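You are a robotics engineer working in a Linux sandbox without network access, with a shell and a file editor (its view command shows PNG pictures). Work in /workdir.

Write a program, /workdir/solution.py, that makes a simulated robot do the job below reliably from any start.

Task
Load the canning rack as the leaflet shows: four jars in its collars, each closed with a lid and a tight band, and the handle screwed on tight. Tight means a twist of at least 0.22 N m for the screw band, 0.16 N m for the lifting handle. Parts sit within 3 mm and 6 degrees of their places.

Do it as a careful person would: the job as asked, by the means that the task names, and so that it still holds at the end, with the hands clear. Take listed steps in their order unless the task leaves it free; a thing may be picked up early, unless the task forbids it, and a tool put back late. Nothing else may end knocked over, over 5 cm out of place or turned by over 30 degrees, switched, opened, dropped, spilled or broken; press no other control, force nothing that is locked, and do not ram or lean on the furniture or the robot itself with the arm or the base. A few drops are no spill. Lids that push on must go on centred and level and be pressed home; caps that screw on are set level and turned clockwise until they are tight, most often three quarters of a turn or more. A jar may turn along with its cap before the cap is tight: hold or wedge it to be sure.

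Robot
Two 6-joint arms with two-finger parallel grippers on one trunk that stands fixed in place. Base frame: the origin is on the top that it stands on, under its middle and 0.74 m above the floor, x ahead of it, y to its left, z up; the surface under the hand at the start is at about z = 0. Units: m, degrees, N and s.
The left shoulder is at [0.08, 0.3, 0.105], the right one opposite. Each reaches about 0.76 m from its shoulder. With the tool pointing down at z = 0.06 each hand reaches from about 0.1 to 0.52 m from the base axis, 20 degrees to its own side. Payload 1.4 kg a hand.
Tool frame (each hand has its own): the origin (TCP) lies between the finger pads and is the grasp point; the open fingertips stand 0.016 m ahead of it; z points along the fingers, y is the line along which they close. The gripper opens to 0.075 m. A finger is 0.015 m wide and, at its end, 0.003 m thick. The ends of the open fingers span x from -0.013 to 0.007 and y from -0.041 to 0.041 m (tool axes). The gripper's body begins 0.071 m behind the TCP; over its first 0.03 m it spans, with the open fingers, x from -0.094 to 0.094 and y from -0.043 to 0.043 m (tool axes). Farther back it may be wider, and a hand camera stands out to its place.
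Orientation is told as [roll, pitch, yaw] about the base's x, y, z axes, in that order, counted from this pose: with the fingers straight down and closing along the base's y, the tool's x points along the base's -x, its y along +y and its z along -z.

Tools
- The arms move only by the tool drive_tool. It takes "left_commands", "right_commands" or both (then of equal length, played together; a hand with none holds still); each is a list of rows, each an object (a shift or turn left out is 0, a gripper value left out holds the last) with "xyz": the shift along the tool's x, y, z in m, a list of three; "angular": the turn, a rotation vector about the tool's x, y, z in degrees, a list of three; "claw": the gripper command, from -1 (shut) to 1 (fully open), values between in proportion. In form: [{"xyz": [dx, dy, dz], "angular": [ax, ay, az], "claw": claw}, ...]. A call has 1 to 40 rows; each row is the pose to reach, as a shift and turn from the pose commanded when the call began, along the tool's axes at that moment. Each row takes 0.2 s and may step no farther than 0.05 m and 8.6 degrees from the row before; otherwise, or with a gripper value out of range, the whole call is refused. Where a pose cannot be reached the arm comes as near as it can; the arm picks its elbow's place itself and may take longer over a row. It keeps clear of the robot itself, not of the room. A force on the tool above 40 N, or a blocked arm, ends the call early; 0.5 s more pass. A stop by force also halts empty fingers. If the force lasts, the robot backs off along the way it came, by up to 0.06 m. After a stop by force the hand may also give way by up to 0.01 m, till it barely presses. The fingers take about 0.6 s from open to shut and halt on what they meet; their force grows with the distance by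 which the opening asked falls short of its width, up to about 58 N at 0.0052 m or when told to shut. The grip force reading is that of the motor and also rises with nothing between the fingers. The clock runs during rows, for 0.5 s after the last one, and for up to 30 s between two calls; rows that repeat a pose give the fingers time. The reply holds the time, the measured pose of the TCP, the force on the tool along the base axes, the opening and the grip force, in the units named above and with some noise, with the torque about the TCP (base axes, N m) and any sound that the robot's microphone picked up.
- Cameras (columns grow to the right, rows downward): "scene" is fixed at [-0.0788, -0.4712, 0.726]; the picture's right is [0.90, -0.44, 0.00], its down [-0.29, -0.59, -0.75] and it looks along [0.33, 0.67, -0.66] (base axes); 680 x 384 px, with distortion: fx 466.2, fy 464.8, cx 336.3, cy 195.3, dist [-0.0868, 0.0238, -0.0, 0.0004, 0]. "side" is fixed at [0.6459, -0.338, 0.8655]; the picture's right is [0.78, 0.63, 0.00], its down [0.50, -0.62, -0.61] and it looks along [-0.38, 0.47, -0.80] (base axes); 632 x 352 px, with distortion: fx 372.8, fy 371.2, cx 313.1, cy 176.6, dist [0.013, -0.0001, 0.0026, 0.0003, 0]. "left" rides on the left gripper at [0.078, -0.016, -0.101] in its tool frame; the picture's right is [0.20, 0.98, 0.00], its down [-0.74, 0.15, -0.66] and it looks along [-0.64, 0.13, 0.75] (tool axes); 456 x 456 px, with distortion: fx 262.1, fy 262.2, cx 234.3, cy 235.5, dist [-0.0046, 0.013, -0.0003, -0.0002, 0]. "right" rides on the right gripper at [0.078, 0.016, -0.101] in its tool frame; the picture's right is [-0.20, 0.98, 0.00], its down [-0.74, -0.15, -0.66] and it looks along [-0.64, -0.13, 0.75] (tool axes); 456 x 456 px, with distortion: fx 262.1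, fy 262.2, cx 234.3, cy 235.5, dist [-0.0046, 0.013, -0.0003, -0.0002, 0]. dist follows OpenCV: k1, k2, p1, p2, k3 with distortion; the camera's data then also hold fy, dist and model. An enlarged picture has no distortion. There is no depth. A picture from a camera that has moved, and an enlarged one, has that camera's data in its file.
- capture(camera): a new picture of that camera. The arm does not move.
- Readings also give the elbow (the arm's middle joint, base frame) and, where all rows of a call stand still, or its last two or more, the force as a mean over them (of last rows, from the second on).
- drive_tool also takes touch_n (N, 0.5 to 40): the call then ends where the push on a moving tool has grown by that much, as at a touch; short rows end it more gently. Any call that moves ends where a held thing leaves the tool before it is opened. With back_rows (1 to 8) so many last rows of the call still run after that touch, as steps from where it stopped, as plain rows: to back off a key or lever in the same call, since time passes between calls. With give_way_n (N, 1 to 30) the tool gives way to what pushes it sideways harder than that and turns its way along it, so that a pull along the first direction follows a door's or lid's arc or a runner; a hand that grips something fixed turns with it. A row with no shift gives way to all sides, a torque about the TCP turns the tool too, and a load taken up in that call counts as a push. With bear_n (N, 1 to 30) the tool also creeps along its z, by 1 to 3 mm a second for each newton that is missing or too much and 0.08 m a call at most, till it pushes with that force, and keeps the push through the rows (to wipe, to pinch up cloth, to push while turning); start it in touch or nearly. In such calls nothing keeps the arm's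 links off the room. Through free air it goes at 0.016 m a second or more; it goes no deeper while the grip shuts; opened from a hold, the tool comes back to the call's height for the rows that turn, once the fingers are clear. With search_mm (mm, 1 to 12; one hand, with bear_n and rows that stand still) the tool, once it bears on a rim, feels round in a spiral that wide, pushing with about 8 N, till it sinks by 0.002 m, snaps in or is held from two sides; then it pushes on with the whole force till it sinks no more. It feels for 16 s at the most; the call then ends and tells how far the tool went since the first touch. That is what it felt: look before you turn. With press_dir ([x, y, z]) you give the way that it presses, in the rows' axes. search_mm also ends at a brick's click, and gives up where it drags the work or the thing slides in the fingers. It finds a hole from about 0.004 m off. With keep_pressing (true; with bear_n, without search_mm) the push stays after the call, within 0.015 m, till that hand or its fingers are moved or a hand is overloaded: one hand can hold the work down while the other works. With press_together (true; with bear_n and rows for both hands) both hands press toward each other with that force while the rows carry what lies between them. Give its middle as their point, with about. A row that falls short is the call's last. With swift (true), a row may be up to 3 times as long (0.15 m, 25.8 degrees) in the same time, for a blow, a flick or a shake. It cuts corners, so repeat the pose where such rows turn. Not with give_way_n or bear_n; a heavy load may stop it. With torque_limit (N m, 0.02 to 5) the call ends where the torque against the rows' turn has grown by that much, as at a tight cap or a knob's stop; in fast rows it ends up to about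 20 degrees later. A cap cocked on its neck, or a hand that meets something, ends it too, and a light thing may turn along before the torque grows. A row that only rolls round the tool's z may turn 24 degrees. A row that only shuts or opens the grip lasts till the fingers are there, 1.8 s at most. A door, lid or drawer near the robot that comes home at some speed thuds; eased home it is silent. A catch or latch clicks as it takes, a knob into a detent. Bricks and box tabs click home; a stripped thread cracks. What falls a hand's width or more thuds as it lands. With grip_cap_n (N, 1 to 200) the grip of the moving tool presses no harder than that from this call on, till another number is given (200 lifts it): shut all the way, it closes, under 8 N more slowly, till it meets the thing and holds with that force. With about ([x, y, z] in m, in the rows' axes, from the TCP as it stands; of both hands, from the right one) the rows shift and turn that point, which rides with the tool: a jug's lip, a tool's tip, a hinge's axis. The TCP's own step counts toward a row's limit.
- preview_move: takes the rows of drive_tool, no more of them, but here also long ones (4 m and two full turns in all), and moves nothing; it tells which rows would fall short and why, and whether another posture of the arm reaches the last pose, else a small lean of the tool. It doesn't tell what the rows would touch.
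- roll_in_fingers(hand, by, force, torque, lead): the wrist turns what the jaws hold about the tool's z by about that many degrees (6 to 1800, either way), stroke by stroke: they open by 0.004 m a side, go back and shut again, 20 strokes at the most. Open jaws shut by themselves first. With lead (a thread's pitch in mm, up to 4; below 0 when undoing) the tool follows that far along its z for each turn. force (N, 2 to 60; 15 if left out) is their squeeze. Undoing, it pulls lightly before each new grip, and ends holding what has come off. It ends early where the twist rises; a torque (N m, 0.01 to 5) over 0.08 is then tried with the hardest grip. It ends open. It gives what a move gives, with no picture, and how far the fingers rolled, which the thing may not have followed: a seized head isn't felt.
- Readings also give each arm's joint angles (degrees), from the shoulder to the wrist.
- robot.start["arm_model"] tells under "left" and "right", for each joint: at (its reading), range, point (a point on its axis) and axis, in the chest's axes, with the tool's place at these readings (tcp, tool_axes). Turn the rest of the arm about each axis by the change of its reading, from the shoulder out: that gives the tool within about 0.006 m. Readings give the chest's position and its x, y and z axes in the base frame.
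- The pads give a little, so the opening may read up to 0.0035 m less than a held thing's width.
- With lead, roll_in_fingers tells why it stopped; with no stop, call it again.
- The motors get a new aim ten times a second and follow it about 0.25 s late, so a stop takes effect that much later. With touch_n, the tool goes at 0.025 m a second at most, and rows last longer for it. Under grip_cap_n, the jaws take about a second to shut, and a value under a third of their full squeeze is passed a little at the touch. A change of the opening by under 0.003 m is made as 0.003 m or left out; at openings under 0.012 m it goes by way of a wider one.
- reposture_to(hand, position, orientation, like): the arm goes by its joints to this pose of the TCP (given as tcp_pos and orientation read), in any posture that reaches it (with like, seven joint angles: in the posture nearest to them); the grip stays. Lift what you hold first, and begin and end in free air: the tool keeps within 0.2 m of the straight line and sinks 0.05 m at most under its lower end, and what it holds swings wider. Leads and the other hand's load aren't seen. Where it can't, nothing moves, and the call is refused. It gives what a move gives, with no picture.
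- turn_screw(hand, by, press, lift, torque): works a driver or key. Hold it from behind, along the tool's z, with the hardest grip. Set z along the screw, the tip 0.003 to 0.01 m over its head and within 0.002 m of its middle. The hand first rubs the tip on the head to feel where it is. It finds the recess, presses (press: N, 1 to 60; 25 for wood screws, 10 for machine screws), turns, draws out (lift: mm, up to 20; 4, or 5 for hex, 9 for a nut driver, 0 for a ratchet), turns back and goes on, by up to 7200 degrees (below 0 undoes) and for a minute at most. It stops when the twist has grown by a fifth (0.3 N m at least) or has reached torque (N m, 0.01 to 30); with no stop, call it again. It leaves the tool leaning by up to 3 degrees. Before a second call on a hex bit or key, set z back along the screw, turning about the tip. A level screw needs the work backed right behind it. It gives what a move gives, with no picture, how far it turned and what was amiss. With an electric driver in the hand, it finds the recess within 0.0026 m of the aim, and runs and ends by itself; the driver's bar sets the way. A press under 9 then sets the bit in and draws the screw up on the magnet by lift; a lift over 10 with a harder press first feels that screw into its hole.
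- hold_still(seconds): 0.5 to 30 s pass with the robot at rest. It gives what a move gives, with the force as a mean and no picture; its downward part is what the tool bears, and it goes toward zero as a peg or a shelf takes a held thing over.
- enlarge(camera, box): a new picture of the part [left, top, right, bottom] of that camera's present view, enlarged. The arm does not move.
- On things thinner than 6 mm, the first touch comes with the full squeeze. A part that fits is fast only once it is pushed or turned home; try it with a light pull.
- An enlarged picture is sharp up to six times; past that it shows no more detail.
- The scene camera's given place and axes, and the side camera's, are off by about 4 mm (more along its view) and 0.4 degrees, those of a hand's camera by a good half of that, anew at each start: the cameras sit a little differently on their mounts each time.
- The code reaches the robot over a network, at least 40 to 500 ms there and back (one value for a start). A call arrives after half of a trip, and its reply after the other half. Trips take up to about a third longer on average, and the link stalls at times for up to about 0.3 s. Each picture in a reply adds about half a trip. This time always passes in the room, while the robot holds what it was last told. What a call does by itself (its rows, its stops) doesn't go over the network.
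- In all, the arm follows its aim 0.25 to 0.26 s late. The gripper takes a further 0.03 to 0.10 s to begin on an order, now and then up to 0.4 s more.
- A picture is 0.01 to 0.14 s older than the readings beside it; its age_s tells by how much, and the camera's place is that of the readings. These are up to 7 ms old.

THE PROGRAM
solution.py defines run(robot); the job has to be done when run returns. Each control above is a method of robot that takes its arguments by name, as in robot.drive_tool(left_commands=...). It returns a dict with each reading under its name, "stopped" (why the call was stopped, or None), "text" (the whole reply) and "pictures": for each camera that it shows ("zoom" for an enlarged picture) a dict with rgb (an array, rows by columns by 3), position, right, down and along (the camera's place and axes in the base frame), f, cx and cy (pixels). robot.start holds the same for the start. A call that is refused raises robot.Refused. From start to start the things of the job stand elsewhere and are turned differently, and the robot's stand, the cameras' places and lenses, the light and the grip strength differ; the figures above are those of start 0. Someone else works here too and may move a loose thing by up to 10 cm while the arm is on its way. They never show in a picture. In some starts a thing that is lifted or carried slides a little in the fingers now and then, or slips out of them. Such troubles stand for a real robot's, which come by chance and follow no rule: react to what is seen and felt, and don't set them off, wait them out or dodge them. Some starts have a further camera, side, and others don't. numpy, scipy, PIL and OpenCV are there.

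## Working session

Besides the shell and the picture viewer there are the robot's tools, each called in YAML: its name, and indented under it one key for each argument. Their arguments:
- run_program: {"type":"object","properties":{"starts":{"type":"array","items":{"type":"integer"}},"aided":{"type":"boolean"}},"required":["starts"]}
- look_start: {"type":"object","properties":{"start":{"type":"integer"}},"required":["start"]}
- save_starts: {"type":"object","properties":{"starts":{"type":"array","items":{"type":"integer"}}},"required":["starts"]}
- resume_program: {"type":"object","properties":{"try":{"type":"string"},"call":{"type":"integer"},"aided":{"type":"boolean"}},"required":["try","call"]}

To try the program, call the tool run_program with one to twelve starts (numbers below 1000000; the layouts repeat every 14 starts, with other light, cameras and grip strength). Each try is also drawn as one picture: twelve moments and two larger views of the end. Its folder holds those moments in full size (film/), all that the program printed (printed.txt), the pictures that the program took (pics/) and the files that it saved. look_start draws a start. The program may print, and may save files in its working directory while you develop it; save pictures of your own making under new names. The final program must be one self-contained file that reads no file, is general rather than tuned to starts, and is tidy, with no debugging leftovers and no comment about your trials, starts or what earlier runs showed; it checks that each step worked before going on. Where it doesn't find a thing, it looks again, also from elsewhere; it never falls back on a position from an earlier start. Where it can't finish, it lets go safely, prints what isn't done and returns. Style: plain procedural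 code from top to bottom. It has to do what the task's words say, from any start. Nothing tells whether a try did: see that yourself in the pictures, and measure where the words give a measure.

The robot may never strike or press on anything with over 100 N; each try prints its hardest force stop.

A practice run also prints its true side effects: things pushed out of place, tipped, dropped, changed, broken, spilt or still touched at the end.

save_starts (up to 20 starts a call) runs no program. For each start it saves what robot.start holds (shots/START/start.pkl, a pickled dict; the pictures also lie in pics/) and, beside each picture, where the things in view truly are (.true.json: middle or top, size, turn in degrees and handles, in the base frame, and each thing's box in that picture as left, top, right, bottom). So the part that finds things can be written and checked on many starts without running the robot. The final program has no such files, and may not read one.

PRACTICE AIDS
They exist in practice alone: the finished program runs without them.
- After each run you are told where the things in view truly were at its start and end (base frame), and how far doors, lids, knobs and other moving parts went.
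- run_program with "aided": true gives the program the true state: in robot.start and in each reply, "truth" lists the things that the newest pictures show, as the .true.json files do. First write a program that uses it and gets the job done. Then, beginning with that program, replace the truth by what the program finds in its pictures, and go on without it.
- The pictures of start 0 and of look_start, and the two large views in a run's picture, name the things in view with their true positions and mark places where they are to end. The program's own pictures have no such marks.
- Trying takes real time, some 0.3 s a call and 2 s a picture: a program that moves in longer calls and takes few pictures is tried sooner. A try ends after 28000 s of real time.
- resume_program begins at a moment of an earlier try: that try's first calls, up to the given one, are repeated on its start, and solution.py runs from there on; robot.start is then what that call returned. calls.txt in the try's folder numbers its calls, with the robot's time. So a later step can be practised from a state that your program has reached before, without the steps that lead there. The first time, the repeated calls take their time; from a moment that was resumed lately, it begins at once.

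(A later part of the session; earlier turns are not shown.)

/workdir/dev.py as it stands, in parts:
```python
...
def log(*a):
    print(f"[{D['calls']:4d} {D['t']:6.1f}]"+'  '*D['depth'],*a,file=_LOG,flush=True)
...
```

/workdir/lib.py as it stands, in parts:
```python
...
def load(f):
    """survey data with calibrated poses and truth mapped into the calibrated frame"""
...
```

View /workdir/tmp/a.png

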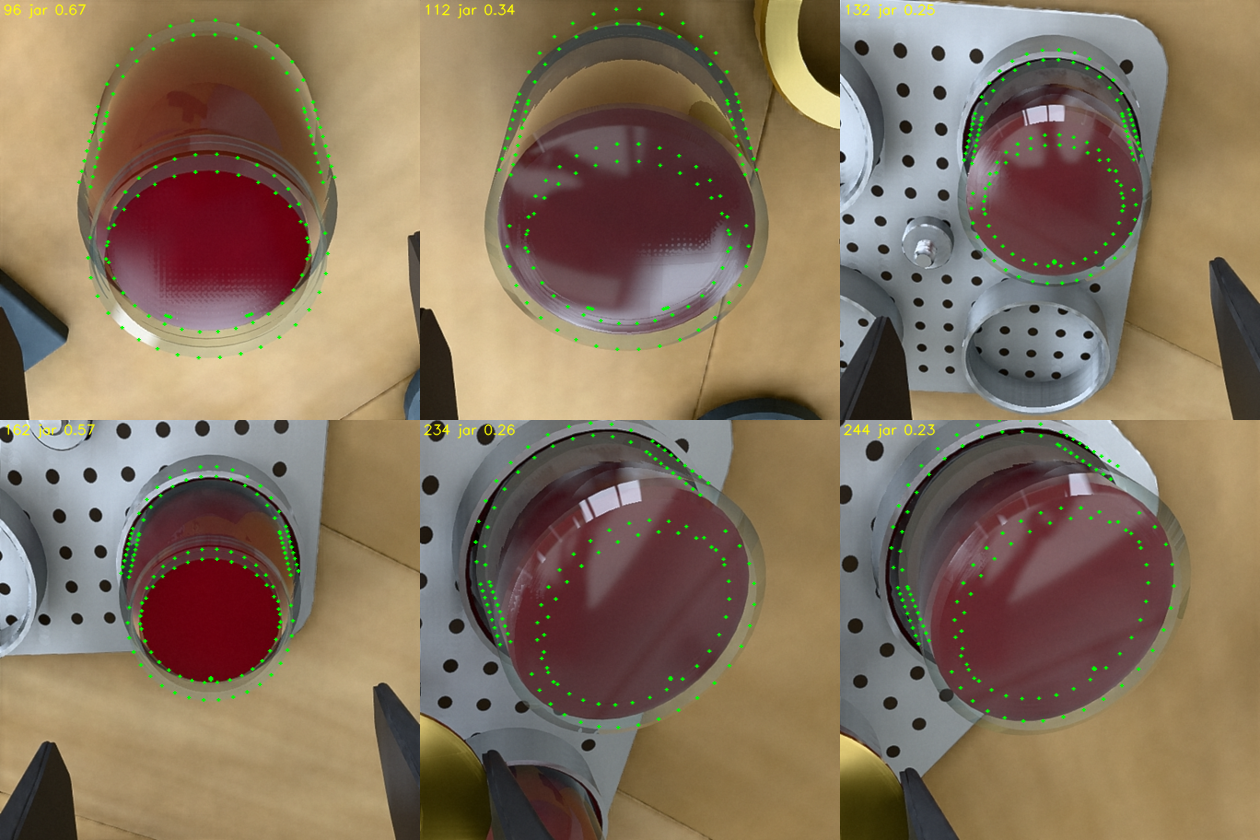

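```bash
cd /workdir; awk -F'[][]' '{split($2,a," "); if (a[1]>=250 && a[1]<=680) print}' runs/042_start31/log.txt | grep -v "turned\|settle left\|track_rack" | cut -c1-190 | head -190
```

```text
[ 250  479.8]     fit lid@[200.9 208.7 103.8] sc 0.54 ax [-0.028, 0.011, 1.0] err [ 0.6  1.  -0.2] tilt 0 yaw 125.0 moved [ 1.3 -0.  -2.2]
[ 250  479.8]     fit lid@[204.7 207.3  97.5] sc 0.50 ax [-0.114, 0.069, 0.991] err [ 4.3 -0.4 -6.5] tilt 0 yaw 125.0 moved [ 1.7  0.8 -2.6]
[ 250  479.8]     fit lid@[200.  209.  105.2] sc 0.53 err [-0.2  1.2  1.2] tilt 0 yaw 125.0 moved [0.5 0.3 1.2]
[ 250  479.8]   held [-0.3  0.5 11.3]
[ 251  482.2]   lower to l [198.3 209.9  77.3] q [-33. -11. 126.  67.   2.   4.] lean 0
[ 254  486.6]   left 6.4 l [197.  210.4  83.8] q [-33. -12. 125.  69.   2.   4.] lean 0 F [-1.5, 1.8, -0.9] M [-0.02, 0.02, 0.0] w 0.046 g 13.5
[ 257  489.6]     fit lid@[197.3 210.4  65.5] sc 0.73 err [ 0.1  0.6 -0.5] tilt 0 yaw 125.0 moved [ 0.5  0.2 -0.5]
[ 257  489.6]   sits True
[ 257  489.6] put_in_slot True
[ 257  489.6] CKPT 257 ['jar', 'lid', 'lid', 'jar']
[ 257  489.6] errand lid [294.5 -32.   24. ] l [294.5 -32.   36.5] q [-49.  35.  78.  67.   2. -70.] lean 0 slot 3 cpu 3.0
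[ 262  501.5]   fit lid@[291.8 -32.   23.9] sc 0.79 err [-0.4  0.1 -0.1] tilt 0 yaw -102.0 moved [-0.1  0.1 -0.1]
[ 266  509.6] pick_up True l [288.9 -28.8 116.6] q [-49.  33.  63.  84.   2. -71.] lean 0 F [2.9, -2.3, 0.6] M [0.03, -0.01, 0.01] w 0.0456 g 14.4
[ 269  512.9]   fit jar@[290.2 197.8   4. ] sc 0.54 err [-0.2  0.9  0. ] tilt 0 yaw -118.0 moved [ 0.2 -0.1  0. ]
[ 270  516.0]   held [ 0.   0.  12.5]
[ 271  516.0]     fit lid@[290.  195.7 107.6] sc 0.47 err [-0.4  0.8  1.6] tilt 1 yaw -152.0 moved [ 0.5  0.4 -1. ]
[ 271  516.0]     fit lid@[289.2 195.9 108.8] sc 0.46 ax [0.018, -0.011, 1.0] err [-1.2  1.   2.8] tilt 1 yaw -152.0 moved [-0.1  0.5  0.2]
[ 271  516.0]     fit lid@[290.3 195.7 107.1] sc 0.47 err [-0.1  0.8  1.1] tilt 1 yaw -152.0 moved [0.9 0.4 2.5]
[ 271  516.0]   held [-0.7  0.8 10. ]
[ 272  518.2]   lower to l [289.3 197.4  76. ] q [-24.   7. 108.  66.   2.   4.] lean 0
[ 276  523.7]   left 8.0 l [287.8 198.1  84. ] q [-24.   7. 107.  68.   2.   4.] lean 0 F [-1.7, 0.1, -0.4] M [-0.01, 0.0, 0.01] w 0.0456 g 14.7
[ 279  526.7]     fit lid@[297.5 192.5  68.3] sc 0.46 err [ 1.  -0.5  1.3] tilt 9 yaw -144.0 moved [ 0.3 -0.3  2.3]
[ 279  526.7]   sits False
[ 279  526.7] put_in_slot False
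[ 279  526.7] CKPT 279 ['jar', 'lid', 'lid', 'jar']
[ 279  526.7] errand lid [297.5 192.5  68.3] l [297.5 192.5  85. ] q [-25.   9. 104.  68.   2.   4.] lean 0 slot 3 cpu 2.8
[ 283  534.5]   fit lid@[294.1 194.1  71.6] sc 0.46 err [-2.4  1.1  4.6] tilt 9 yaw -144.0 moved [-3.4  1.6  3.3]
[ 289  544.5] pick_up True l [293.4 194.  124.9] q [-25.   7.  97.  77.   2.   4.] lean 0 F [-1.1, 0.1, -1.0] M [0.01, -0.04, 0.0] w 0.0456 g 13.8
[ 292  546.4]   fit jar@[289.5 197.4   4. ] sc 0.53 err [0.1 0.6 0. ] tilt 0 yaw -119.0 moved [0.1 0.2 0. ]
[ 293  549.7]   held [ 0.   0.  13.4]
[ 294  549.7]     fit lid@[295.6 197.1  98.8] sc 0.54 ax [-0.267, 0.121, 0.956] err [ 2.7  0.4 -2.3] tilt 9 yaw -144.0 moved [ 1.1  1.1 -0.1]
[ 294  549.7]     fit lid@[293.1 197.1 101.3] sc 0.55 ax [-0.141, 0.065, 0.988] err [0.5 0.4 0.3] tilt 9 yaw -144.0 moved [ 0.8  0.3 -1.5]
[ 294  549.7]     fit lid@[288.2 198.2 108.7] sc 0.44 err [-4.2  1.3  7.7] tilt 9 yaw -144.0 moved [-2.2  0.4  3.8]
[ 294  549.7]   held [ 2.2 -0.5  9.6]
[ 295  552.0]   lower to l [291.7 197.   75.6] q [-24.   8. 108.  66.   2.   4.] lean 0
[ 302  561.4]   left 8.4 l [290.5 197.1  84. ] q [-24.   8. 106.  68.   2.   4.] lean 0 F [-1.4, 0.0, -1.4] M [-0.02, -0.02, -0.01] w 0.0456 g 13.3
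[ 305  564.5]     fit lid@[291.1 197.   70.7] sc 0.58 err [-2.3  1.1  3.7] tilt 5 yaw -145.0 moved [-2.4  0.5  4.7]
[ 305  564.5]   sits True
[ 305  564.5] put_in_slot True
[ 305  564.5] CKPT 305 ['jar', 'lid', 'lid', 'lid']
[ 305  564.5] errand lid [ 273.8 -113.4   24. ] l [ 273.8 -113.4   36.5] q [ -57.   44.   64.   73.    2. -102.] lean 0 slot 0 cpu 1.0
[ 310  574.3]   fit lid@[ 276.6 -113.1   24.6] sc 0.73 err [0.4 1.2 0.6] tilt 0 yaw -102.0 moved [-0.  -0.6  0.6]
[ 317  586.0] pick_up True l [256.7 -74.1 116.9] q [ -56.   33.   64.   84.    2. -101.] lean 0 F [1.5, -3.3, 0.5] M [-0.03, -0.04, 0.01] w 0.0456 g 14.4
[ 318  589.5]      STOP {} stopped in row 11 (left hand): the held thing left the tool; the commanded pose is now the measured one
[ 318  589.5]   let_slip l [312.6 206.6 120.7] q [-18.  10.  95.  76.   1. -15.] lean 0 F [2.1, -1.7, 0.7] M [0.0, -0.01, 0.0] w 0.0312 g 0.1
[ 321  593.0]     find_rack_again
[ 323  596.3]     rack [250.8 248.2   0. ]
[ 323  596.3] put_in_slot False
[ 323  596.3] SEARCH lid
[ 347  648.9] CKPT 347 ['jar', 'lid', 'lid', 'lid']
[ 347  648.9] errand lid [320.3 146.    0. ] l [320.3 146.   16. ] q [-35.  21. 106.  55.   2.  32.] lean 0 slot 0 cpu 1.3
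[ 352  662.2]   fit lid@[320.3 141.1  -6. ] sc 0.26 err [ 2.4 -5.1 -9. ] tilt 8 yaw -136.0 moved [ 0.6 -4.7 -6. ]
[ 360  673.9] pick_up False l [319.6 142.2 117.1] q [-35.  17.  87.  77.   2.  32.] lean 0 F [0.1, 0.3, -0.9] M [-0.02, -0.02, 0.01] w 0.0661 g 0.0
[ 360  673.9] SEARCH lid
[ 384  724.6] CKPT 384 ['jar', 'lid', 'lid', 'lid']
[ 384  724.6] errand lid [319.9 145.9   0. ] l [319.9 145.9  16. ] q [-35.  20. 106.  55.   2.  32.] lean 0 slot 0 cpu 1.4
[ 389  738.4]   fit lid@[320.4 142.2  -5.5] sc 0.24 err [ 2.5 -4.  -8.5] tilt 8 yaw -136.0 moved [ 1.1 -4.3 -5.5]
[ 391  740.9] pick_up False l [321.  147.  117.2] q [-34.  17.  87.  77.   2.  33.] lean 0 F [-0.7, -0.8, -1.9] M [0.01, 0.03, 0.04] w 0.0661 g 0.1
[ 391  740.9] SEARCH lid
[ 415  790.6] CKPT 415 ['jar', 'lid', 'lid', 'lid']
[ 415  790.6] errand lid [319.9 146.2   0. ] l [319.9 146.2  16. ] q [-31.  22. 104.  55.   2.   4.] lean 0 slot 0 cpu 1.2
[ 420  803.3]   fit lid@[319.1 146.8   2.9] sc 0.51 err [ 1.1  0.6 -0.1] tilt 8 yaw -136.0 moved [-0.5 -0.4  2.9]
[ 425  812.9] pick_up True l [320.8 145.7 116.2] q [-31.  18.  86.  78.   2.   4.] lean 0 F [-0.4, -0.9, -1.3] M [-0.01, -0.04, 0.04] w 0.0452 g 13.2
[ 428  815.0]   fit jar@[302.1 286.    4. ] sc 0.54 err [-0.1 -0.   0. ] tilt 0 yaw 25.0 moved [-0.5 -0.2  0. ]
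[ 429  818.0]   held [ 0.  0. 16.]
[ 430  818.0]     fit lid@[302.7 286.6 104.6] sc 0.43 ax [0.032, -0.002, 0.999] err [ 2.5  0.6 -3.4] tilt 8 yaw -108.0 moved [ 1.   0.7 -3.2]
[ 430  818.0]     fit lid@[302.5 286.7 104.7] sc 0.44 ax [0.045, -0.002, 0.999] err [ 2.3  0.7 -3.3] tilt 8 yaw -108.0 moved [ 2.9  0.5 -5. ]
[ 430  818.0]     fit lid@[304.1 287.1 102.2] sc 0.47 err [ 3.8  1.1 -5.8] tilt 8 yaw -108.0 moved [ 2.4  1.1 -3.6]
[ 430  818.0]   held [-2.3  1.2 19.6]
[ 431  820.2]   lower to l [299.7 284.9  85.6] q [ -4.   5. 109.  68.   2.   3.] lean 0
[ 436  826.7]   left -2.0 l [300.  285.2  83.6] q [ -4.   5. 109.  67.   2.   3.] lean 0 F [1.7, 0.2, 4.9] M [0.05, -0.02, 0.02] w 0.0452 g 13.5
[ 439  829.8]     fit lid@[299.7 288.8  65.8] sc 0.61 err [-0.6  0.8 -1.2] tilt 5 yaw -110.0 moved [-0.4 -0.2 -0.2]
[ 439  829.8]   sits True
[ 439  829.8] put_in_slot True
[ 439  829.8] CKPT 439 ['lid', 'lid', 'lid', 'lid']
[ 439  829.8] errand band [464.8 547.9  -0. ] l [457.8 550.   17.1] q [37. 33. 89. 36. 30. 52.] lean 36 slot None cpu 4.2
[ 444  842.6]   fit band@[467.6 548.7  -1.5] sc 0.83 err [ 1.6 -1.3 -1.5] tilt 0 yaw -98.0 moved [ 1.7  0.2 -1.5]
[ 451  855.5] pick_up True l [426.2 560.5 116.7] q [41. 26. 76. 57. 31. 56.] lean 36 F [3.3, 5.1, 0.9] M [-0.01, 0.02, 0.0] w 0.0524 g 26.3
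[ 451  855.5] set_aside
[ 453  862.3]   lower to l [235.6  65.8  17.1] q [-53. -10. 144.  11.   2.   4.] lean 36
[ 459  871.5]   left -0.0 l [235.5  65.4  17. ] q [-53. -10. 144.  11.   2.   4.] lean 36 F [-0.7, 1.8, -0.6] M [-0.02, 0.0, -0.05] w 0.0521 g 24.9
[ 462  875.7] CKPT 462 ['lid', 'lid', 'lid', 'lid']
[ 462  875.7] errand band [264.2 444.7   0. ] l [264.2 444.7  16.5] q [ 34.  11. 118.  52.   1.   3.] lean 0 slot 0 cpu 4.7
[ 467  890.3]   fit band@[263.7 446.5  -0.3] sc 0.78 err [ 0.4 -0.1 -0.3] tilt 0 yaw -2.0 moved [ 0.4  1.1 -0.3]
[ 472  900.1] pick_up True l [263.5 445.9 117.3] q [ 34.   6. 100.  75.   1.   3.] lean 0 F [0.7, 0.2, -1.0] M [0.02, 0.01, -0.05] w 0.0528 g 20.1
[ 475  903.0]   fit lid@[299.3 288.7  66. ] sc 0.50 err [-0.9  0.7 -1. ] tilt 5 yaw -110.0 moved [-1.6  1.1  0. ]
[ 476  906.1]   held [ 0.   0.  16.5]
[ 477  906.1]     fit band@[304.9 286.1 101.9] sc 0.57 ax [-0.044, -0.001, 0.999] err [ 1.3  0.1 -2.1] tilt 0 yaw -41.0 moved [-0.6  0.8  0.8]
[ 477  906.1]     fit band@[304.  286.1 102.7] sc 0.64 ax [-0.018, -0.002, 1.0] err [ 0.6  0.  -1.3] tilt 0 yaw -41.0 moved [-0.9  0.7  1.7]
[ 477  906.1]     fit band@[303.4 286.  103.4] sc 0.62 err [ 0.1 -0.  -0.6] tilt 0 yaw -41.0 moved [0.5 0.6 0.3]
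[ 477  906.1]   held [-0.4  0.6 16.2]
[ 478  908.6]   lower to l [298.9 288.1  78.2] q [ -4.   5. 111.  66.   2.   4.] lean 0
[ 482  914.3]   left 0.8 l [298.5 287.6  79. ] q [ -4.   5. 111.  66.   2.   4.] lean 0 F [-0.3, 0.6, 0.9] M [0.0, 0.02, -0.02] w 0.0524 g 24.6
[ 485  917.5]     fit band@[296.  286.4  68.2] sc 0.49 err [-3.3 -0.6  4.2] tilt 8 yaw -45.0 moved [-5.3 -1.2  6.2]
[ 485  917.5]   sits False
[ 485  917.5] put_in_slot False
[ 485  917.5] CKPT 485 ['lid', 'lid', 'lid', 'lid']
[ 485  917.5] errand band [296.  286.4  68.2] l [296.  286.4  85. ] q [ -4.   4. 110.  67.   2.   4.] lean 0 slot 0 cpu 4.8
[ 489  927.3]   fit band@[296.6 286.5  67.9] sc 0.50 err [-2.7 -0.5  3.9] tilt 8 yaw -45.0 moved [ 0.6  0.  -0.4]
[ 496  938.7] pick_up True l [296.9 287.4 123.9] q [ -4.   3. 102.  76.   1.   3.] lean 0 F [-0.1, -0.3, -1.2] M [-0.02, -0.04, 0.02] w 0.0524 g 26.4
[ 499  940.5]   fit lid@[300.9 288.8  66. ] sc 0.53 err [ 0.6  0.8 -1. ] tilt 3 yaw -111.0 moved [1.2 1.  0. ]
[ 500  943.5]   held [ 0.   0.  17.1]
[ 501  943.5]     fit band@[305.2 286.6  97.8] sc 0.68 ax [-0.161, 0.01, 0.987] err [ 0.8  0.6 -1.3] tilt 8 yaw -44.0 moved [-1.   0.7  1.5]
[ 501  943.5]     fit band@[305.8 286.6  97.4] sc 0.63 ax [-0.182, 0.011, 0.983] err [ 1.2  0.6 -1.8] tilt 8 yaw -44.0 moved [-0.9  0.7  0.9]
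[ 501  943.5]     fit band@[302.9 286.8 100.5] sc 0.35 err [-0.4  0.8  1.5] tilt 8 yaw -44.0 moved [ 1.8  0.6 -1.7]
[ 501  943.5]   held [-4.1  0.6 21.6]
[ 504  946.4]   fit lid@[298.7 290.1  66. ] sc 0.66 err [-1.6  2.1 -1. ] tilt 3 yaw -111.0 moved [0.  0.4 0. ]
[ 505  949.2]   held [-4.1  0.6 21.6]
[ 506  949.2]     fit band@[302.5 286.6 100.4] sc 0.66 err [-0.8  0.6 -0.6] tilt 1 yaw -44.0 moved [ 0.2  0.  -0.3]
[ 506  949.2]     fit band@[302.7 286.7 100.2] sc 0.62 ax [-0.018, 0.002, 1.0] err [-0.7  0.7 -0.8] tilt 1 yaw -44.0 moved [-0.1  0.1 -0.5]
[ 506  949.2]     fit band@[302.3 286.5 100.4] sc 0.66 err [-0.9  0.5 -0.6] tilt 1 yaw -44.0 moved [ 0.1 -0.  -0.2]
[ 506  949.2]   held [-4.2  0.6 21.7]
[ 507  951.8]   lower to l [297.9 289.6  84.1] q [ -3.  13. 102.  75.   2.   4.] lean 9
[ 511  957.6]   left 1.2 l [296.4 288.8  85.3] q [ -3.  13. 102.  76.   2.   4.] lean 9 F [-0.6, 0.8, 0.7] M [-0.05, -0.01, -0.03] w 0.0521 g 25.3
[ 514  960.7]     fit band@[294.2 289.3  68.6] sc 0.54 err [-4.1  0.4  4.6] tilt 11 yaw -47.0 moved [-2.5 -0.8  6.6]
[ 514  960.7]   sits False
[ 514  960.7] put_in_slot False
[ 514  960.7] CKPT 514 ['lid', 'lid', 'lid', 'lid']
[ 514  960.7] errand band [294.2 289.3  68.6] l [294.2 289.3  85.1] q [ -3.   3. 110.  67.   2.   4.] lean 0 slot 0 cpu 4.1
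[ 518  969.9]   fit band@[294.6 288.6  67.5] sc 0.37 err [-3.6 -0.4  3.5] tilt 11 yaw -47.0 moved [ 0.4 -0.8 -1.1]
[ 522  977.4] pick_up True l [294.9 288.7 124.3] q [ -3.   3. 102.  76.   2.   4.] lean 0 F [-0.8, 0.0, -1.9] M [0.0, -0.03, 0.01] w 0.0521 g 26.5
[ 525  979.2]   fit lid@[299.6 289.7  66. ] sc 0.48 err [-0.7  0.7 -1. ] tilt 4 yaw -111.0 moved [-1.2  1.8  0. ]
[ 526  982.3]   held [ 0.   0.  17.5]
[ 527  982.3]     fit band@[303.7 291.  101.3] sc 0.64 ax [-0.159, 0.005, 0.987] err [ 0.4  1.  -0.8] tilt 8 yaw -45.0 moved [ 0.2  0.6 -1. ]
[ 527  982.3]     fit band@[303.5 291.  101.4] sc 0.64 ax [-0.147, 0.005, 0.989] err [ 0.3  1.  -0.7] tilt 8 yaw -45.0 moved [ 2.6  0.6 -2.8]
[ 527  982.3]     fit band@[301.4 291.  103.7] sc 0.33 err [-0.8  0.9  1.7] tilt 8 yaw -45.0 moved [ 3.   0.4 -0.5]
[ 527  982.3]   held [-5.3  0.6 20.4]
[ 530  985.1]   fit lid@[298.5 290.8  66. ] sc 0.54 err [-1.8  1.8 -1. ] tilt 4 yaw -111.0 moved [-0.1  0.7  0. ]
[ 531  988.1]   held [-5.3  0.6 20.4]
[ 532  988.1]     fit band@[304.3 287.4 100.6] sc 0.68 ax [0.016, 0.002, 1.0] err [-0.9  0.4 -0.4] tilt 2 yaw -45.0 moved [-0.2  0.1  0.1]
[ 532  988.1]     fit band@[305.  287.4  99.7] sc 0.61 err [-0.3  0.4 -1.3] tilt 2 yaw -45.0 moved [ 0.   0.1 -0.9]
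[ 532  988.1]     fit band@[304.4 287.4 100.5] sc 0.67 err [-0.8  0.3 -0.5] tilt 2 yaw -45.0 moved [0.  0.1 0. ]
[ 532  988.1]   held [-5.3  0.7 20.4]
[ 533  990.5]   lower to l [296.3 290.2  83. ] q [ -3.  12. 103.  75.   2.   4.] lean 9
[ 541 1001.6]   left 2.7 l [295.9 290.1  85.7] q [ -3.  12. 103.  75.   2.   4.] lean 9 F [-2.3, -0.5, -0.6] M [-0.04, 0.01, 0.02] w 0.0517 g 24.5
[ 544 1004.7]     fit band@[298.3 289.8  66.2] sc 0.54 err [-1.9  0.8  1.2] tilt 6 yaw -49.0 moved [-1.2 -0.   4.2]
[ 544 1004.7]   sits False
[ 544 1004.7] put_in_slot False
[ 544 1004.7] CKPT 544 ['lid', 'lid', 'lid', 'lid']
[ 544 1004.7] errand band [298.3 289.8  66.2] l [298.3 289.8  85. ] q [ -3.   4. 109.  67.   2.   4.] lean 0 slot 0 cpu 4.0
[ 548 1013.9]   fit band@[298.6 288.9  66.6] sc 0.49 err [-1.6 -0.1  1.6] tilt 6 yaw -49.0 moved [ 0.3 -0.9  0.4]
[ 554 1023.7] pick_up True l [299.2 288.5 124.1] q [ -3.   4. 101.  76.   2.   4.] lean 0 F [-0.7, 0.4, -1.6] M [-0.03, -0.04, -0.01] w 0.0517 g 21.4
[ 557 1025.3]   fit lid@[301.1 290.1  66. ] sc 0.44 err [ 0.8  1.1 -1. ] tilt 5 yaw -113.0 moved [-2.2  2.5  0. ]
[ 558 1028.3]   held [ 0.   0.  18.4]
[ 559 1028.3]     fit band@[303.4 290.9 100.1] sc 0.61 ax [-0.122, 0.005, 0.992] err [ 0.3 -0.1 -1. ] tilt 6 yaw -48.0 moved [-0.1  0.7 -0.8]
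[ 559 1028.3]     fit band@[303.3 290.8 100.2] sc 0.61 ax [-0.122, 0.005, 0.993] err [ 0.3 -0.2 -0.9] tilt 6 yaw -48.0 moved [ 0.4  0.7 -0.7]
[ 559 1028.3]     fit band@[301.8 290.5 102.1] sc 0.37 err [-0.4 -0.6  1.1] tilt 6 yaw -48.0 moved [ 1.4  0.2 -0.8]
[ 559 1028.3]   held [-3.   0.7 21.2]
[ 562 1031.2]   fit lid@[298.7 291.2  66. ] sc 0.53 err [-1.5  2.2 -1. ] tilt 5 yaw -113.0 moved [-3.1  3.6  0. ]
[ 563 1034.2]   held [-3.   0.7 21.2]
[ 564 1034.2]     fit band@[304.2 287.7 102.1] sc 0.62 err [-1.   0.6 -0.9] tilt 2 yaw -48.0 moved [-0.1  0.1  0.1]
[ 564 1034.2]     fit band@[304.4 287.6 101.9] sc 0.62 err [-0.8  0.6 -1.1] tilt 2 yaw -48.0 moved [-0.5  0.  -0.1]
[ 564 1034.2]     fit band@[304.3 287.7 102.2] sc 0.62 err [-1.   0.6 -0.8] tilt 2 yaw -48.0 moved [-0.1  0.   0.2]
[ 564 1034.2]   held [-2.9  0.8 21. ]
[ 565 1036.7]   lower to l [298.3 290.4  83.2] q [ -3.  11. 104.  73.   1.   4.] lean 7
[ 573 1047.9]   left 3.0 l [297.5 289.   86.2] q [ -3.  11. 104.  74.   2.   4.] lean 7 F [0.2, 0.1, 1.1] M [-0.05, -0.01, 0.02] w 0.0521 g 21.5
[ 576 1051.0]     fit band@[296.6 290.1  67. ] sc 0.44 err [-2.6  0.1  3. ] tilt 10 yaw -49.0 moved [-2.1 -1.1  5. ]
[ 576 1051.0]   sits False
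[ 576 1051.0] put_in_slot False
[ 576 1051.0] CKPT 576 ['lid', 'lid', 'lid', 'lid']
[ 576 1051.0] errand band [296.6 290.1  67. ] l [296.6 290.1  85. ] q [ -3.   4. 110.  67.   2.   4.] lean 0 slot 0 cpu 4.2
[ 580 1060.3]   fit band@[300.4 289.2  64.1] sc 0.48 err [ 1.1 -0.8  0.1] tilt 10 yaw -49.0 moved [ 3.8 -0.9 -2.9]
[ 585 1068.9] pick_up True l [300.1 288.8 124.2] q [ -3.   4. 101.  76.   2.   3.] lean 0 F [-0.1, -0.9, -0.2] M [0.01, -0.02, 0.01] w 0.0521 g 26.1
[ 588 1070.7]   fit lid@[300.5 290.1  66. ] sc 0.53 err [ 0.2  2.1 -1. ] tilt 5 yaw -113.0 moved [-0.4  1.8  0. ]
[ 589 1073.9]   held [ 0.   0.  20.9]
[ 590 1073.9]     fit band@[302.9 286.3  99. ] sc 0.41 ax [-0.187, 0.006, 0.982] err [ 1.3  0.3 -1.1] tilt 10 yaw -49.0 moved [0.3 0.8 0.2]
[ 590 1073.9]     fit band@[302.9 286.3  99. ] sc 0.41 ax [-0.187, 0.006, 0.982] err [ 1.3  0.3 -1.1] tilt 10 yaw -49.0 moved [-0.2  0.8  0.1]
[ 590 1073.9]     fit band@[301.2 285.7 100.8] sc 0.30 err [ 1.  -0.3  0.8] tilt 10 yaw -49.0 moved [-0.2  0.1  0.1]
[ 590 1073.9]   held [ 0.2  0.1 20.8]
[ 591 1076.4]   lower to l [300.6 290.   82.8] q [ -3.   5. 109.  67.   2.   4.] lean 0
[ 595 1082.3]   left 1.6 l [301.6 288.5  84.4] q [ -4.   5. 109.  67.   1.   4.] lean 0 F [-0.8, 0.6, 0.6] M [-0.04, 0.0, -0.01] w 0.0521 g 25.6
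[ 598 1085.3]     fit band@[302.4 287.4  62.1] sc 0.72 err [0.1 0.4 0.1] tilt 0 yaw -51.0 moved [-0.1  0.3  0.1]
[ 598 1085.3]   sits True
[ 598 1085.3] put_in_slot True
[ 598 1085.3] CKPT 598 ['band', 'lid', 'lid', 'lid']
[ 598 1085.3]   turner left [ 122.2 -122.8]
[ 600 1090.9]   fit band@[302.4 287.2  62. ] sc 0.78 err [0.1 0.2 0. ] tilt 0 yaw -51.0 moved [ 1.6 -1.1  0. ]
[ 601 1092.9]   lower to l [302.4 287.2  80. ] q [   5.   -9.  123.   67.    1. -113.] lean 0
[ 604 1097.5]   left -2.3 l [302.1 288.6  77.7] q [   6.   -9.  124.   67.    2. -113.] lean 0 F [0.2, -0.7, 0.4] M [0.03, 0.06, 0.01] w 0.0692 g 0.0
[ 605 1097.5]     fit band@[302.2 287.1  61.5] sc 0.75 err [-0.   0.1 -0.5] tilt 0 yaw -51.0 moved [-0.2 -0.1 -0.5]
[ 612 1119.4]     fit band@[303.2 287.   58.6] sc 0.74 err [-0.  -1.  -1.4] tilt 0 yaw 68.0 moved [ 1.  -0.1 -0.1]
[ 619 1141.2]     fit band@[303.9 286.5  56.3] sc 0.70 err [ 0.6  0.5 -0.7] tilt 0 yaw -172.0 moved [ 0.7 -0.5 -0.7]
[ 627 1157.9]     fit band@[303.2 285.5  56.5] sc 0.69 err [-0.  -0.5 -0.5] tilt 0 yaw 85.0 moved [-0.7 -1.  -0.5]
[ 639 1178.7]     wedge 4 [0.32, 0.28, 0.31, 0.24] l [304.1 282.2  69.6] q [  5.  -0. 118.  64.   2. -65.] lean 1 F [-0.3, -0.6, 0.9] M [-0.11, -0.02, 0.03] w 0.0517 g 48.9
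[ 642 1183.0]   screwed down
[ 642 1183.0] CKPT 642 ['band', 'lid', 'lid', 'lid']
[ 642 1183.0] errand band [148.   25.6   0. ] l [148.   25.6  16.5] q [-72.  18. 108.  54.   2.   5.] lean 0 slot 3 cpu 3.4
[ 647 1196.2]   fit band@[148.6  24.9  -0.1] sc 0.83 err [ 1.1 -0.2 -0.1] tilt 0 yaw -173.0 moved [ 0.2 -0.7 -0.1]
[ 654 1208.6] pick_up True l [148.7  25.  117.6] q [-72.  14.  90.  77.   2.   5.] lean 0 F [-0.7, -0.6, -1.0] M [-0.02, 0.01, -0.02] w 0.0524 g 26.1
[ 657 1211.9]   fit lid@[294.1 193.9  66. ] sc 0.54 err [ 0.7 -1.  -1. ] tilt 5 yaw -146.0 moved [0.1 0.1 0. ]
```

```bash
cd /workdir; cat t75.py
```

```text
import pickle,glob,sys,re,numpy as np
rows=[]
for d in sorted(glob.glob('runs/0[34]*_start*')):
    if not d[5:8] in ('036','037','038','040'): continue
    try: L=open(d+'/log.txt').read().split('\n')
    except: continue
    for i,l in enumerate(L):
        if re.search(r'sits (True|False)',l) and 'fit lid' in L[i-1]:
            n=int(L[i-1][1:5]); fs=glob.glob(f'{d}/views/{n:04d}_fit.pkl')
            if not fs: continue
            v=pickle.load(open(fs[0],'rb')); p=v['part']['place']
            def near(n):
                c=[t for t in v['truth'] if t['name'].startswith(n)]
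                return min(c,key=lambda t:np.linalg.norm((v['T'][0]+v['T'][1]@np.array(t['centre'])-p)[:2])) if c else None
            if v['T'] is None: continue
            j,li=near('curr'),near('seal')
            jar=[re.search(r'fit jar@\[(.*?)\]',x) for x in L[max(i-14,0):i]]; jar=[x for x in jar if x]
            jp=np.array([float(x) for x in jar[-1].group(1).split()]) if jar else np.zeros(3)
            off=np.array(li['centre'])-j['centre']
            print(d[5:],n,l.split()[-1],'true off',(off[:2]*1000).round(),'z',li['centre'][2],'tilt',li['tilt'],'| seen',(p*1000-jp)[:2].round(1),round(p[2]*1000,1),round(v['part']['score'],2))
```

```bash
cd /workdir; cat > t82.py <<'E'
import pickle,glob,sys,re,numpy as np
pre=sys.argv[1:]
rows=[]
for d in sorted(glob.glob('runs/0*_start*')):
    if not d[5:8] in pre: continue
    L=open(d+'/log.txt').read().split('\n')
    out=[]
    for i,l in enumerate(L):
        if re.search(r'sits (True|False)',l) and 'fit lid' in L[i-1]:
            n=int(L[i-1][1:5]); fs=glob.glob(f'{d}/views/{n:04d}_fit.pkl')
            v=pickle.load(open(fs[0],'rb')); p=v['part']['place']
            def near(n):
                c=[t for t in v['truth'] if t['name'].startswith(n)]
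                return min(c,key=lambda t:np.linalg.norm((v['T'][0]+v['T'][1]@np.array(t['centre'])-p)[:2])) if c else None
            j,li=near('curr'),near('seal')
            off=np.array(li['centre'])-j['centre']
            left=[x for x in L[max(i-5,0):i] if ' left ' in x and 'settle' not in x][-1]
            tcpz=float(re.search(r'\[([^\]]*)\] q',left).group(1).split()[2])
            fit=[x for x in L[max(i-12,0):i-2] if 'fit lid' in x][-1]
            m=re.search(r'fit lid@\[(.*?)\].*err \[(.*?)\] tilt (\d+)',fit); truez=float(m.group(1).split()[2])-float(m.group(2).split()[2])
            held=[x for x in L[max(i-12,0):i] if 'held [' in x][-1]; hz=float(re.search(r'\[([^\]]*)\]$',held).group(1).split()[2])
            rows.append((np.hypot(*off[:2])*1000,li['tilt'],tcpz,hz,int(m.group(3))))
            out.append(f"{l.split()[-1][0]} off {np.hypot(*off[:2])*1000:.0f} t{li['tilt']} z{tcpz:.0f} h{hz:.0f} t0 {m.group(3)}")
    fs=sorted(glob.glob(d+'/views/*.pkl')); v=pickle.load(open(fs[-1],'rb'))
    print(d[5:],' | '.join(out),'END',[(t['name'][1],t['tilt']) for t in v['truth'] if t['name'][:3] in('sea','scr','cur','lif') and t['tilt']>0])
R=np.array(rows); print(len(R),(R[:,0]>2.5).mean(),(R[:,1]>2).mean())
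E
python3 t82.py 040 042
```

```text
040_start14 T off 1 t0 z84 h13 t0 1 | F off 0 t0 z83 h11 t0 1 | T off 1 t0 z82 h14 t0 0 | T off 0 t0 z82 h15 t0 1 END [('e', 8), ('i', 86)]
040_start15 T off 1 t0 z83 h11 t0 2 | T off 0 t0 z83 h12 t0 0 | T off 1 t0 z84 h13 t0 1 | T off 1 t0 z83 h12 t0 1 END []
040_start16 T off 0 t0 z85 h11 t0 0 | T off 0 t0 z79 h13 t0 1 | T off 1 t0 z83 h12 t0 1 | T off 0 t0 z82 h11 t0 1 END []
040_start17 T off 0 t0 z82 h10 t0 1 | T off 1 t0 z78 h11 t0 1 | T off 0 t0 z82 h10 t0 0 | T off 0 t0 z82 h12 t0 1 END []
040_start18 T off 1 t0 z84 h11 t0 0 | T off 0 t0 z83 h10 t0 1 | T off 1 t0 z84 h11 t0 1 | T off 1 t0 z83 h12 t0 1 END []
040_start19 T off 0 t0 z86 h13 t0 1 | T off 0 t0 z86 h11 t0 0 | T off 1 t0 z83 h13 t0 1 | T off 1 t0 z86 h12 t0 1 END []
040_start20 T off 1 t0 z83 h11 t0 0 | T off 1 t0 z83 h11 t0 1 | T off 1 t0 z83 h11 t0 1 | T off 0 t0 z83 h12 t0 1 END []
040_start21 T off 1 t0 z85 h12 t0 1 | T off 0 t0 z85 h13 t0 1 | T off 1 t0 z82 h12 t0 1 | T off 0 t0 z84 h11 t0 1 END []
040_start22 T off 1 t0 z78 h12 t0 0 | T off 1 t0 z78 h11 t0 1 | T off 4 t5 z83 h12 t0 1 | T off 0 t0 z84 h12 t0 1 END []
040_start24  END [('u', 180), ('i', 86)]
040_start26 T off 1 t0 z83 h13 t0 1 | T off 1 t0 z84 h12 t0 1 | T off 0 t0 z82 h13 t0 0 | T off 1 t0 z82 h15 t0 1 END []
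040_start27 T off 0 t0 z83 h12 t0 0 | T off 1 t0 z82 h12 t0 1 | T off 1 t0 z85 h11 t0 1 | T off 1 t0 z85 h13 t0 1 END []
042_start28 T off 0 t0 z79 h13 t0 1 | T off 1 t0 z84 h14 t0 1 | T off 1 t0 z78 h12 t0 1 | T off 0 t0 z84 h10 t0 1 END []
042_start29 T off 0 t0 z82 h11 t0 0 | T off 0 t0 z82 h12 t0 1 | T off 0 t0 z82 h11 t0 1 | T off 1 t0 z82 h12 t0 0 END []
042_start30 T off 1 t0 z78 h12 t0 1 | T off 1 t0 z84 h11 t0 1 | T off 0 t0 z82 h12 t0 1 | T off 1 t0 z82 h11 t0 0 END []
042_start31 T off 0 t0 z78 h11 t0 0 | T off 1 t0 z84 h11 t0 0 | F off 8 t9 z84 h10 t0 1 | T off 4 t5 z84 h10 t0 9 | T off 3 t5 z84 h20 t0 8 END []
042_start32 T off 0 t0 z78 h13 t0 1 | T off 1 t0 z82 h12 t0 0 | T off 0 t0 z82 h11 t0 1 | T off 0 t0 z77 h12 t0 1 END []
042_start33 T off 1 t0 z84 h12 t0 1 | T off 0 t0 z83 h15 t0 0 | T off 1 t0 z84 h14 t0 0 | T off 0 t0 z84 h10 t0 2 END []
042_start34 T off 1 t0 z84 h14 t0 0 | T off 1 t0 z84 h11 t0 0 | T off 1 t0 z84 h11 t0 1 | T off 0 t0 z84 h11 t0 1 END []
042_start36 T off 1 t0 z84 h13 t0 2 | T off 0 t0 z85 h13 t0 1 | T off 0 t0 z84 h13 t0 0 | T off 1 t0 z85 h11 t0 0 END []
042_start37 T off 1 t0 z78 h11 t0 1 | T off 1 t0 z82 h11 t0 0 | T off 0 t0 z83 h10 t0 1 | T off 1 t0 z82 h12 t0 1 END []
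042_start38 T off 2 t0 z84 h13 t0 1 | T off 1 t0 z84 h13 t0 0 | T off 5 t6 z84 h14 t0 2 | T off 3 t4 z84 h13 t0 1 END [('u', 180), ('i', 86), ('c', 2)]
042_start39 T off 1 t0 z78 h11 t0 0 | T off 1 t0 z82 h12 t0 1 | T off 0 t0 z82 h13 t0 0 | T off 1 t0 z78 h12 t0 0 END []
042_start40 T off 0 t0 z78 h13 t0 0 | T off 1 t0 z77 h13 t0 1 | T off 1 t0 z85 h13 t0 1 | T off 1 t0 z79 h13 t0 0 END []
93 0.06451612903225806 0.06451612903225806
```

```bash
cd /workdir; cat > t83.py <<'E'
import glob,re,pickle,numpy as np
for d in sorted(glob.glob('runs/0[34]*_start*')):
    try: L=open(d+'/log.txt').read().split('\n')
    except: continue
    for i,l in enumerate(L):
        if 'let_slip' in l and 'File' not in l and l.startswith('['):
            er=[x for x in L[:i] if 'errand' in x or 'stand_up' in x or 'shaft_grip' in x]
            kind=er[-1].split(']')[1].split()[:2] if er else '?'
            pu=[x for x in L[:i] if 'fit ' in x][-1:]
            n=int(l[1:5]); 
            fs=[f for f in sorted(glob.glob(d+'/views/*.pkl')) if int(f.split('/')[-1][:4])>n][:6]
            odd=set()
            cks=[f for f in sorted(glob.glob(d+'/ckpt/*.pkl'),key=lambda f:int(f.split('/')[-1][:-4])) if int(f.split('/')[-1][:-4])>n][:1]
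            T=[pickle.load(open(f,'rb'))['truth'] for f in fs]+[pickle.load(open(f,'rb'))[1]['truth'] for f in cks]
            for tr in T:
                for t in tr:
                    if t['name'][:3] in('sea','scr','cur') and t['tilt']>7: odd.add((t['name'][:3],t['tilt'],tuple(np.round(t['centre'],2).tolist())))
            print(d[5:],l[:13],kind,re.search(r'let_slip (.*?\])',l).group(1),'since',pu[0][:13] if pu else '',list(odd)[:3])
E
python3 t83.py; grep -h "left the tool" runs/04*/all.txt | cut -c1-260
```

```text
030_start5 [ 248  381.9] ['errand', 'lid'] r [174.7 -56.8 118.5] since [ 248  381.9] []
030_start5 [ 328  545.5] ['errand', 'lid'] l [ 134.6 -101.5  124. ] since [ 328  545.5] [('sea', 144, (0.15, -0.09, 0.02))]
030_start5 [ 450  763.9] ['errand', 'lid'] l [ 135.5 -100.8  122.2] since [ 450  763.9] [('sea', 144, (0.15, -0.09, 0.02))]
036_start11 [ 424  678.9] ['errand', 'lid'] l [158.  583.4 116.2] since [ 416  666.6] []
036_start7 [ 301  474.7] ['errand', 'jar'] l [358.1 301.5 107.2] since [ 296  466.4] []
036_start7 [ 315  496.1] ['errand', 'jar'] l [362.8 294.5 119. ] since [ 309  486.7] []
036_start7 [ 621  977.1] ['errand', 'jar'] l [361.8 297.  103.5] since [ 615  967.4] []
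036_start7 [ 680 1073.1] ['errand', 'jar'] l [361.2 299.8 135.2] since [ 672 1061.2] [('cur', 90, (0.38, 0.32, 0.03)), ('cur', 90, (0.36, 0.3, 0.03)), ('cur', 90, (0.28, 0.06, 0.12))]
040_start24 [ 104  180.2] ['errand', 'jar'] r [167.8  35.  135. ] since [  96  168.7] [('cur', 180, (0.05, 0.1, 0.03)), ('cur', 180, (0.27, -0.15, 0.04)), ('cur', 177, (0.22, -0.05, 0.11))]
040_start24 [ 123  221.6] ['stand_up', 'fallen'] l [153.5  64.6 153.1] since [ 115  205.2] [('cur', 180, (0.05, 0.1, 0.03)), ('cur', 180, (0.27, -0.15, 0.04)), ('cur', 177, (0.22, -0.05, 0.11))]
042_start31 [ 103  217.1] ['errand', 'jar'] l [414.2   9.2 104.4] since [  97  205.4] []
042_start31 [ 318  589.5] ['errand', 'lid'] l [312.6 206.6 120.7] since [ 310  574.3] [('sea', 8, (0.3, 0.28, 0.11)), ('sea', 8, (0.31, 0.22, 0.11)), ('sea', 8, (0.32, 0.14, 0.0))]
042_start31 [ 889 1678.9] ['shaft_grip', 'inf'] l [474.4 284.5  92.7] since [ 885 1670.7] []
042_start32 [ 106  227.0] ['errand', 'jar'] l [ 72.2 -61.6 130.6] since [ 102  217.1] []
042_start38 [ 104  228.6] ['errand', 'jar'] r [ 315.6 -463.3  133.5] since [  96  212.7] [('cur', 180, (0.38, -0.35, 0.03)), ('cur', 180, (0.23, -0.22, 0.12)), ('cur', 180, (0.18, -0.19, 0.12))]
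042_start38 [ 357  754.8] ['errand', 'band'] r [ 138.9 -553.6  116.6] since [ 349  738.2] [('cur', 180, (0.18, -0.19, 0.04))]
042_start38 [ 688 1466.4] ['errand', 'band'] r [ 241.3 -165.8  119.4] since [ 682 1453.9] [('scr', 180, (0.15, -0.12, 0.01)), ('cur', 180, (0.19, -0.19, 0.04))]
```

```bash
cd /workdir; cat t73.py | head -30; python3 - <<'E'
from lib import *
for c in (693,729,765):
    try: w,D=pickle.load(open(f'runs/042_start38/ckpt/{c}.pkl','rb'))
    except Exception as e: print(e); continue
    print(c,[(p['kind'],p['place'].round(3),round(p['merit'],2)) for p in w['parts']], w['rack'][0])
E
ls runs/042_start38/pics/*right.png | tail -32 | tr '\n' ' '; ls runs/030_start5/pics | tail -40 | tr '\n' ' '
```

```text
from lib import *
from PIL import Image
def mapimg(w,marks=(),s=2):
    im=np.zeros(w['bare'].shape+(3,),np.uint8); im[w['bare']]=(90,140,180); im[w['to_low']<=0]=(200,200,200); im[w['to_tall']<=0]=(0,0,200)
    im=cv2.resize(im,None,fx=s,fy=s,interpolation=cv2.INTER_NEAREST)
    def px(p): c=((np.array(p[:2])-MAP_GRID[0,0,:2])/MAP_STEP+0.5)*s; return int(c[1]),int(c[0])
    for p in w['parts']: cv2.circle(im,px(middle_of(p)),5*s,(0,255,0),1)
    for h in HANDS: cv2.circle(im,px(arm_base(h)),8*s,(255,0,0),1)
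    for p in marks: cv2.circle(im,px(p),3,(255,0,255),-1)
    return np.ascontiguousarray(im[::-1,::-1])
if __name__=='__main__':
    w,D=pickle.load(open('runs/040_start22/ckpt/502.pkl','rb'))
    a=mapimg(w,[(0.504,-0.213),(0.6,-0.29)])
    w2,D=pickle.load(open(sorted(glob.glob('runs/040_start24/ckpt/*.pkl'))[0],'rb'))
    b=mapimg(w2,[(0.008,0.397)])
    ims=[a,b]+[cv2.resize(cv2.imread(f),(842,476)) for f in('shots/22/pics/000_scene.png','shots/24/pics/000_scene.png')]
    cv2.imwrite('tmp/a.png',tile(ims,2))
    for s in (22,24):
        for t in json.load(open(f'shots/{s}/pics/000_scene.true.json')):
            if not any(k in t['name'] for k in('jar','lid','band')): print(s,t['name'],t['centre'],t.get('size'),t.get('yaw'))
[Errno 2] No such file or directory: 'runs/042_start38/ckpt/693.pkl'
729 [('handle', array([ 0.235, -0.737,  0.009]), np.float64(0.46)), ('lid', array([ 0.151, -0.124,  0.024]), np.float64(0.64)), ('band', array([ 0.595, -0.458,  0.   ]), np.float64(0.3)), ('band', array([ 0.715, -0.497,  0.   ]), np.float64(0.24))] [ 0.255 -0.212  0.   ]
765 [('handle', array([ 0.235, -0.737,  0.009]), np.float64(0.46)), ('lid', array([ 0.151, -0.124,  0.024]), np.float64(0.64)), ('band', array([ 0.594, -0.456, -0.   ]), np.float64(0.32)), ('band', array([ 0.713, -0.498,  0.   ]), np.float64(0.23))] [ 0.255 -0.212  0.   ]
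runs/042_start38/pics/632_right.png runs/042_start38/pics/658_right.png runs/042_start38/pics/660_right.png runs/042_start38/pics/670_right.png runs/042_start38/pics/696_right.png runs/042_start38/pics/722_right.png runs/042_start38/pics/751_right.png runs/042_start38/pics/753_right.png runs/042_start38/pics/768_right.png runs/042_start38/pics/770_right.png runs/042_start38/pics/772_right.png runs/042_start38/pics/774_right.png runs/042_start38/pics/776_right.png runs/042_start38/pics/778_right.png runs/042_start38/pics/780_right.png runs/042_start38/pics/782_right.png runs/042_start38/pics/784_right.png runs/042_start38/pics/786_right.png runs/042_start38/pics/788_right.png runs/042_start38/pics/790_right.png runs/042_start38/pics/805_right.png runs/042_start38/pics/807_right.png runs/042_start38/pics/809_right.png runs/042_start38/pics/811_right.png runs/042_start38/pics/813_right.png runs/042_start38/pics/815_right.png runs/042_start38/pics/817_right.png runs/042_start38/pics/819_right.png runs/042_start38/pics/821_right.png runs/042_start38/pics/823_right.png runs/042_start38/pics/825_right.png runs/042_start38/pics/827_right.png 542_zoom.json 542_zoom.png 544_zoom.json 544_zoom.png 550_right.json 550_right.png 551_zoom.json 551_zoom.png 553_zoom.json 553_zoom.png 571_right.json 571_right.png 573_right.json 573_right.png 576_zoom.json 576_zoom.png 583_right.json 583_right.png 584_zoom.json 584_zoom.png 586_zoom.json 586_zoom.png 594_zoom.json 594_zoom.png 597_right.json 597_right.png 599_right.json 599_right.png 601_right.json 601_right.png 603_right.json 603_right.png 605_right.json 605_right.png 607_right.json 607_right.png 609_right.json 609_right.png 612_right.json 612_right.png 
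```

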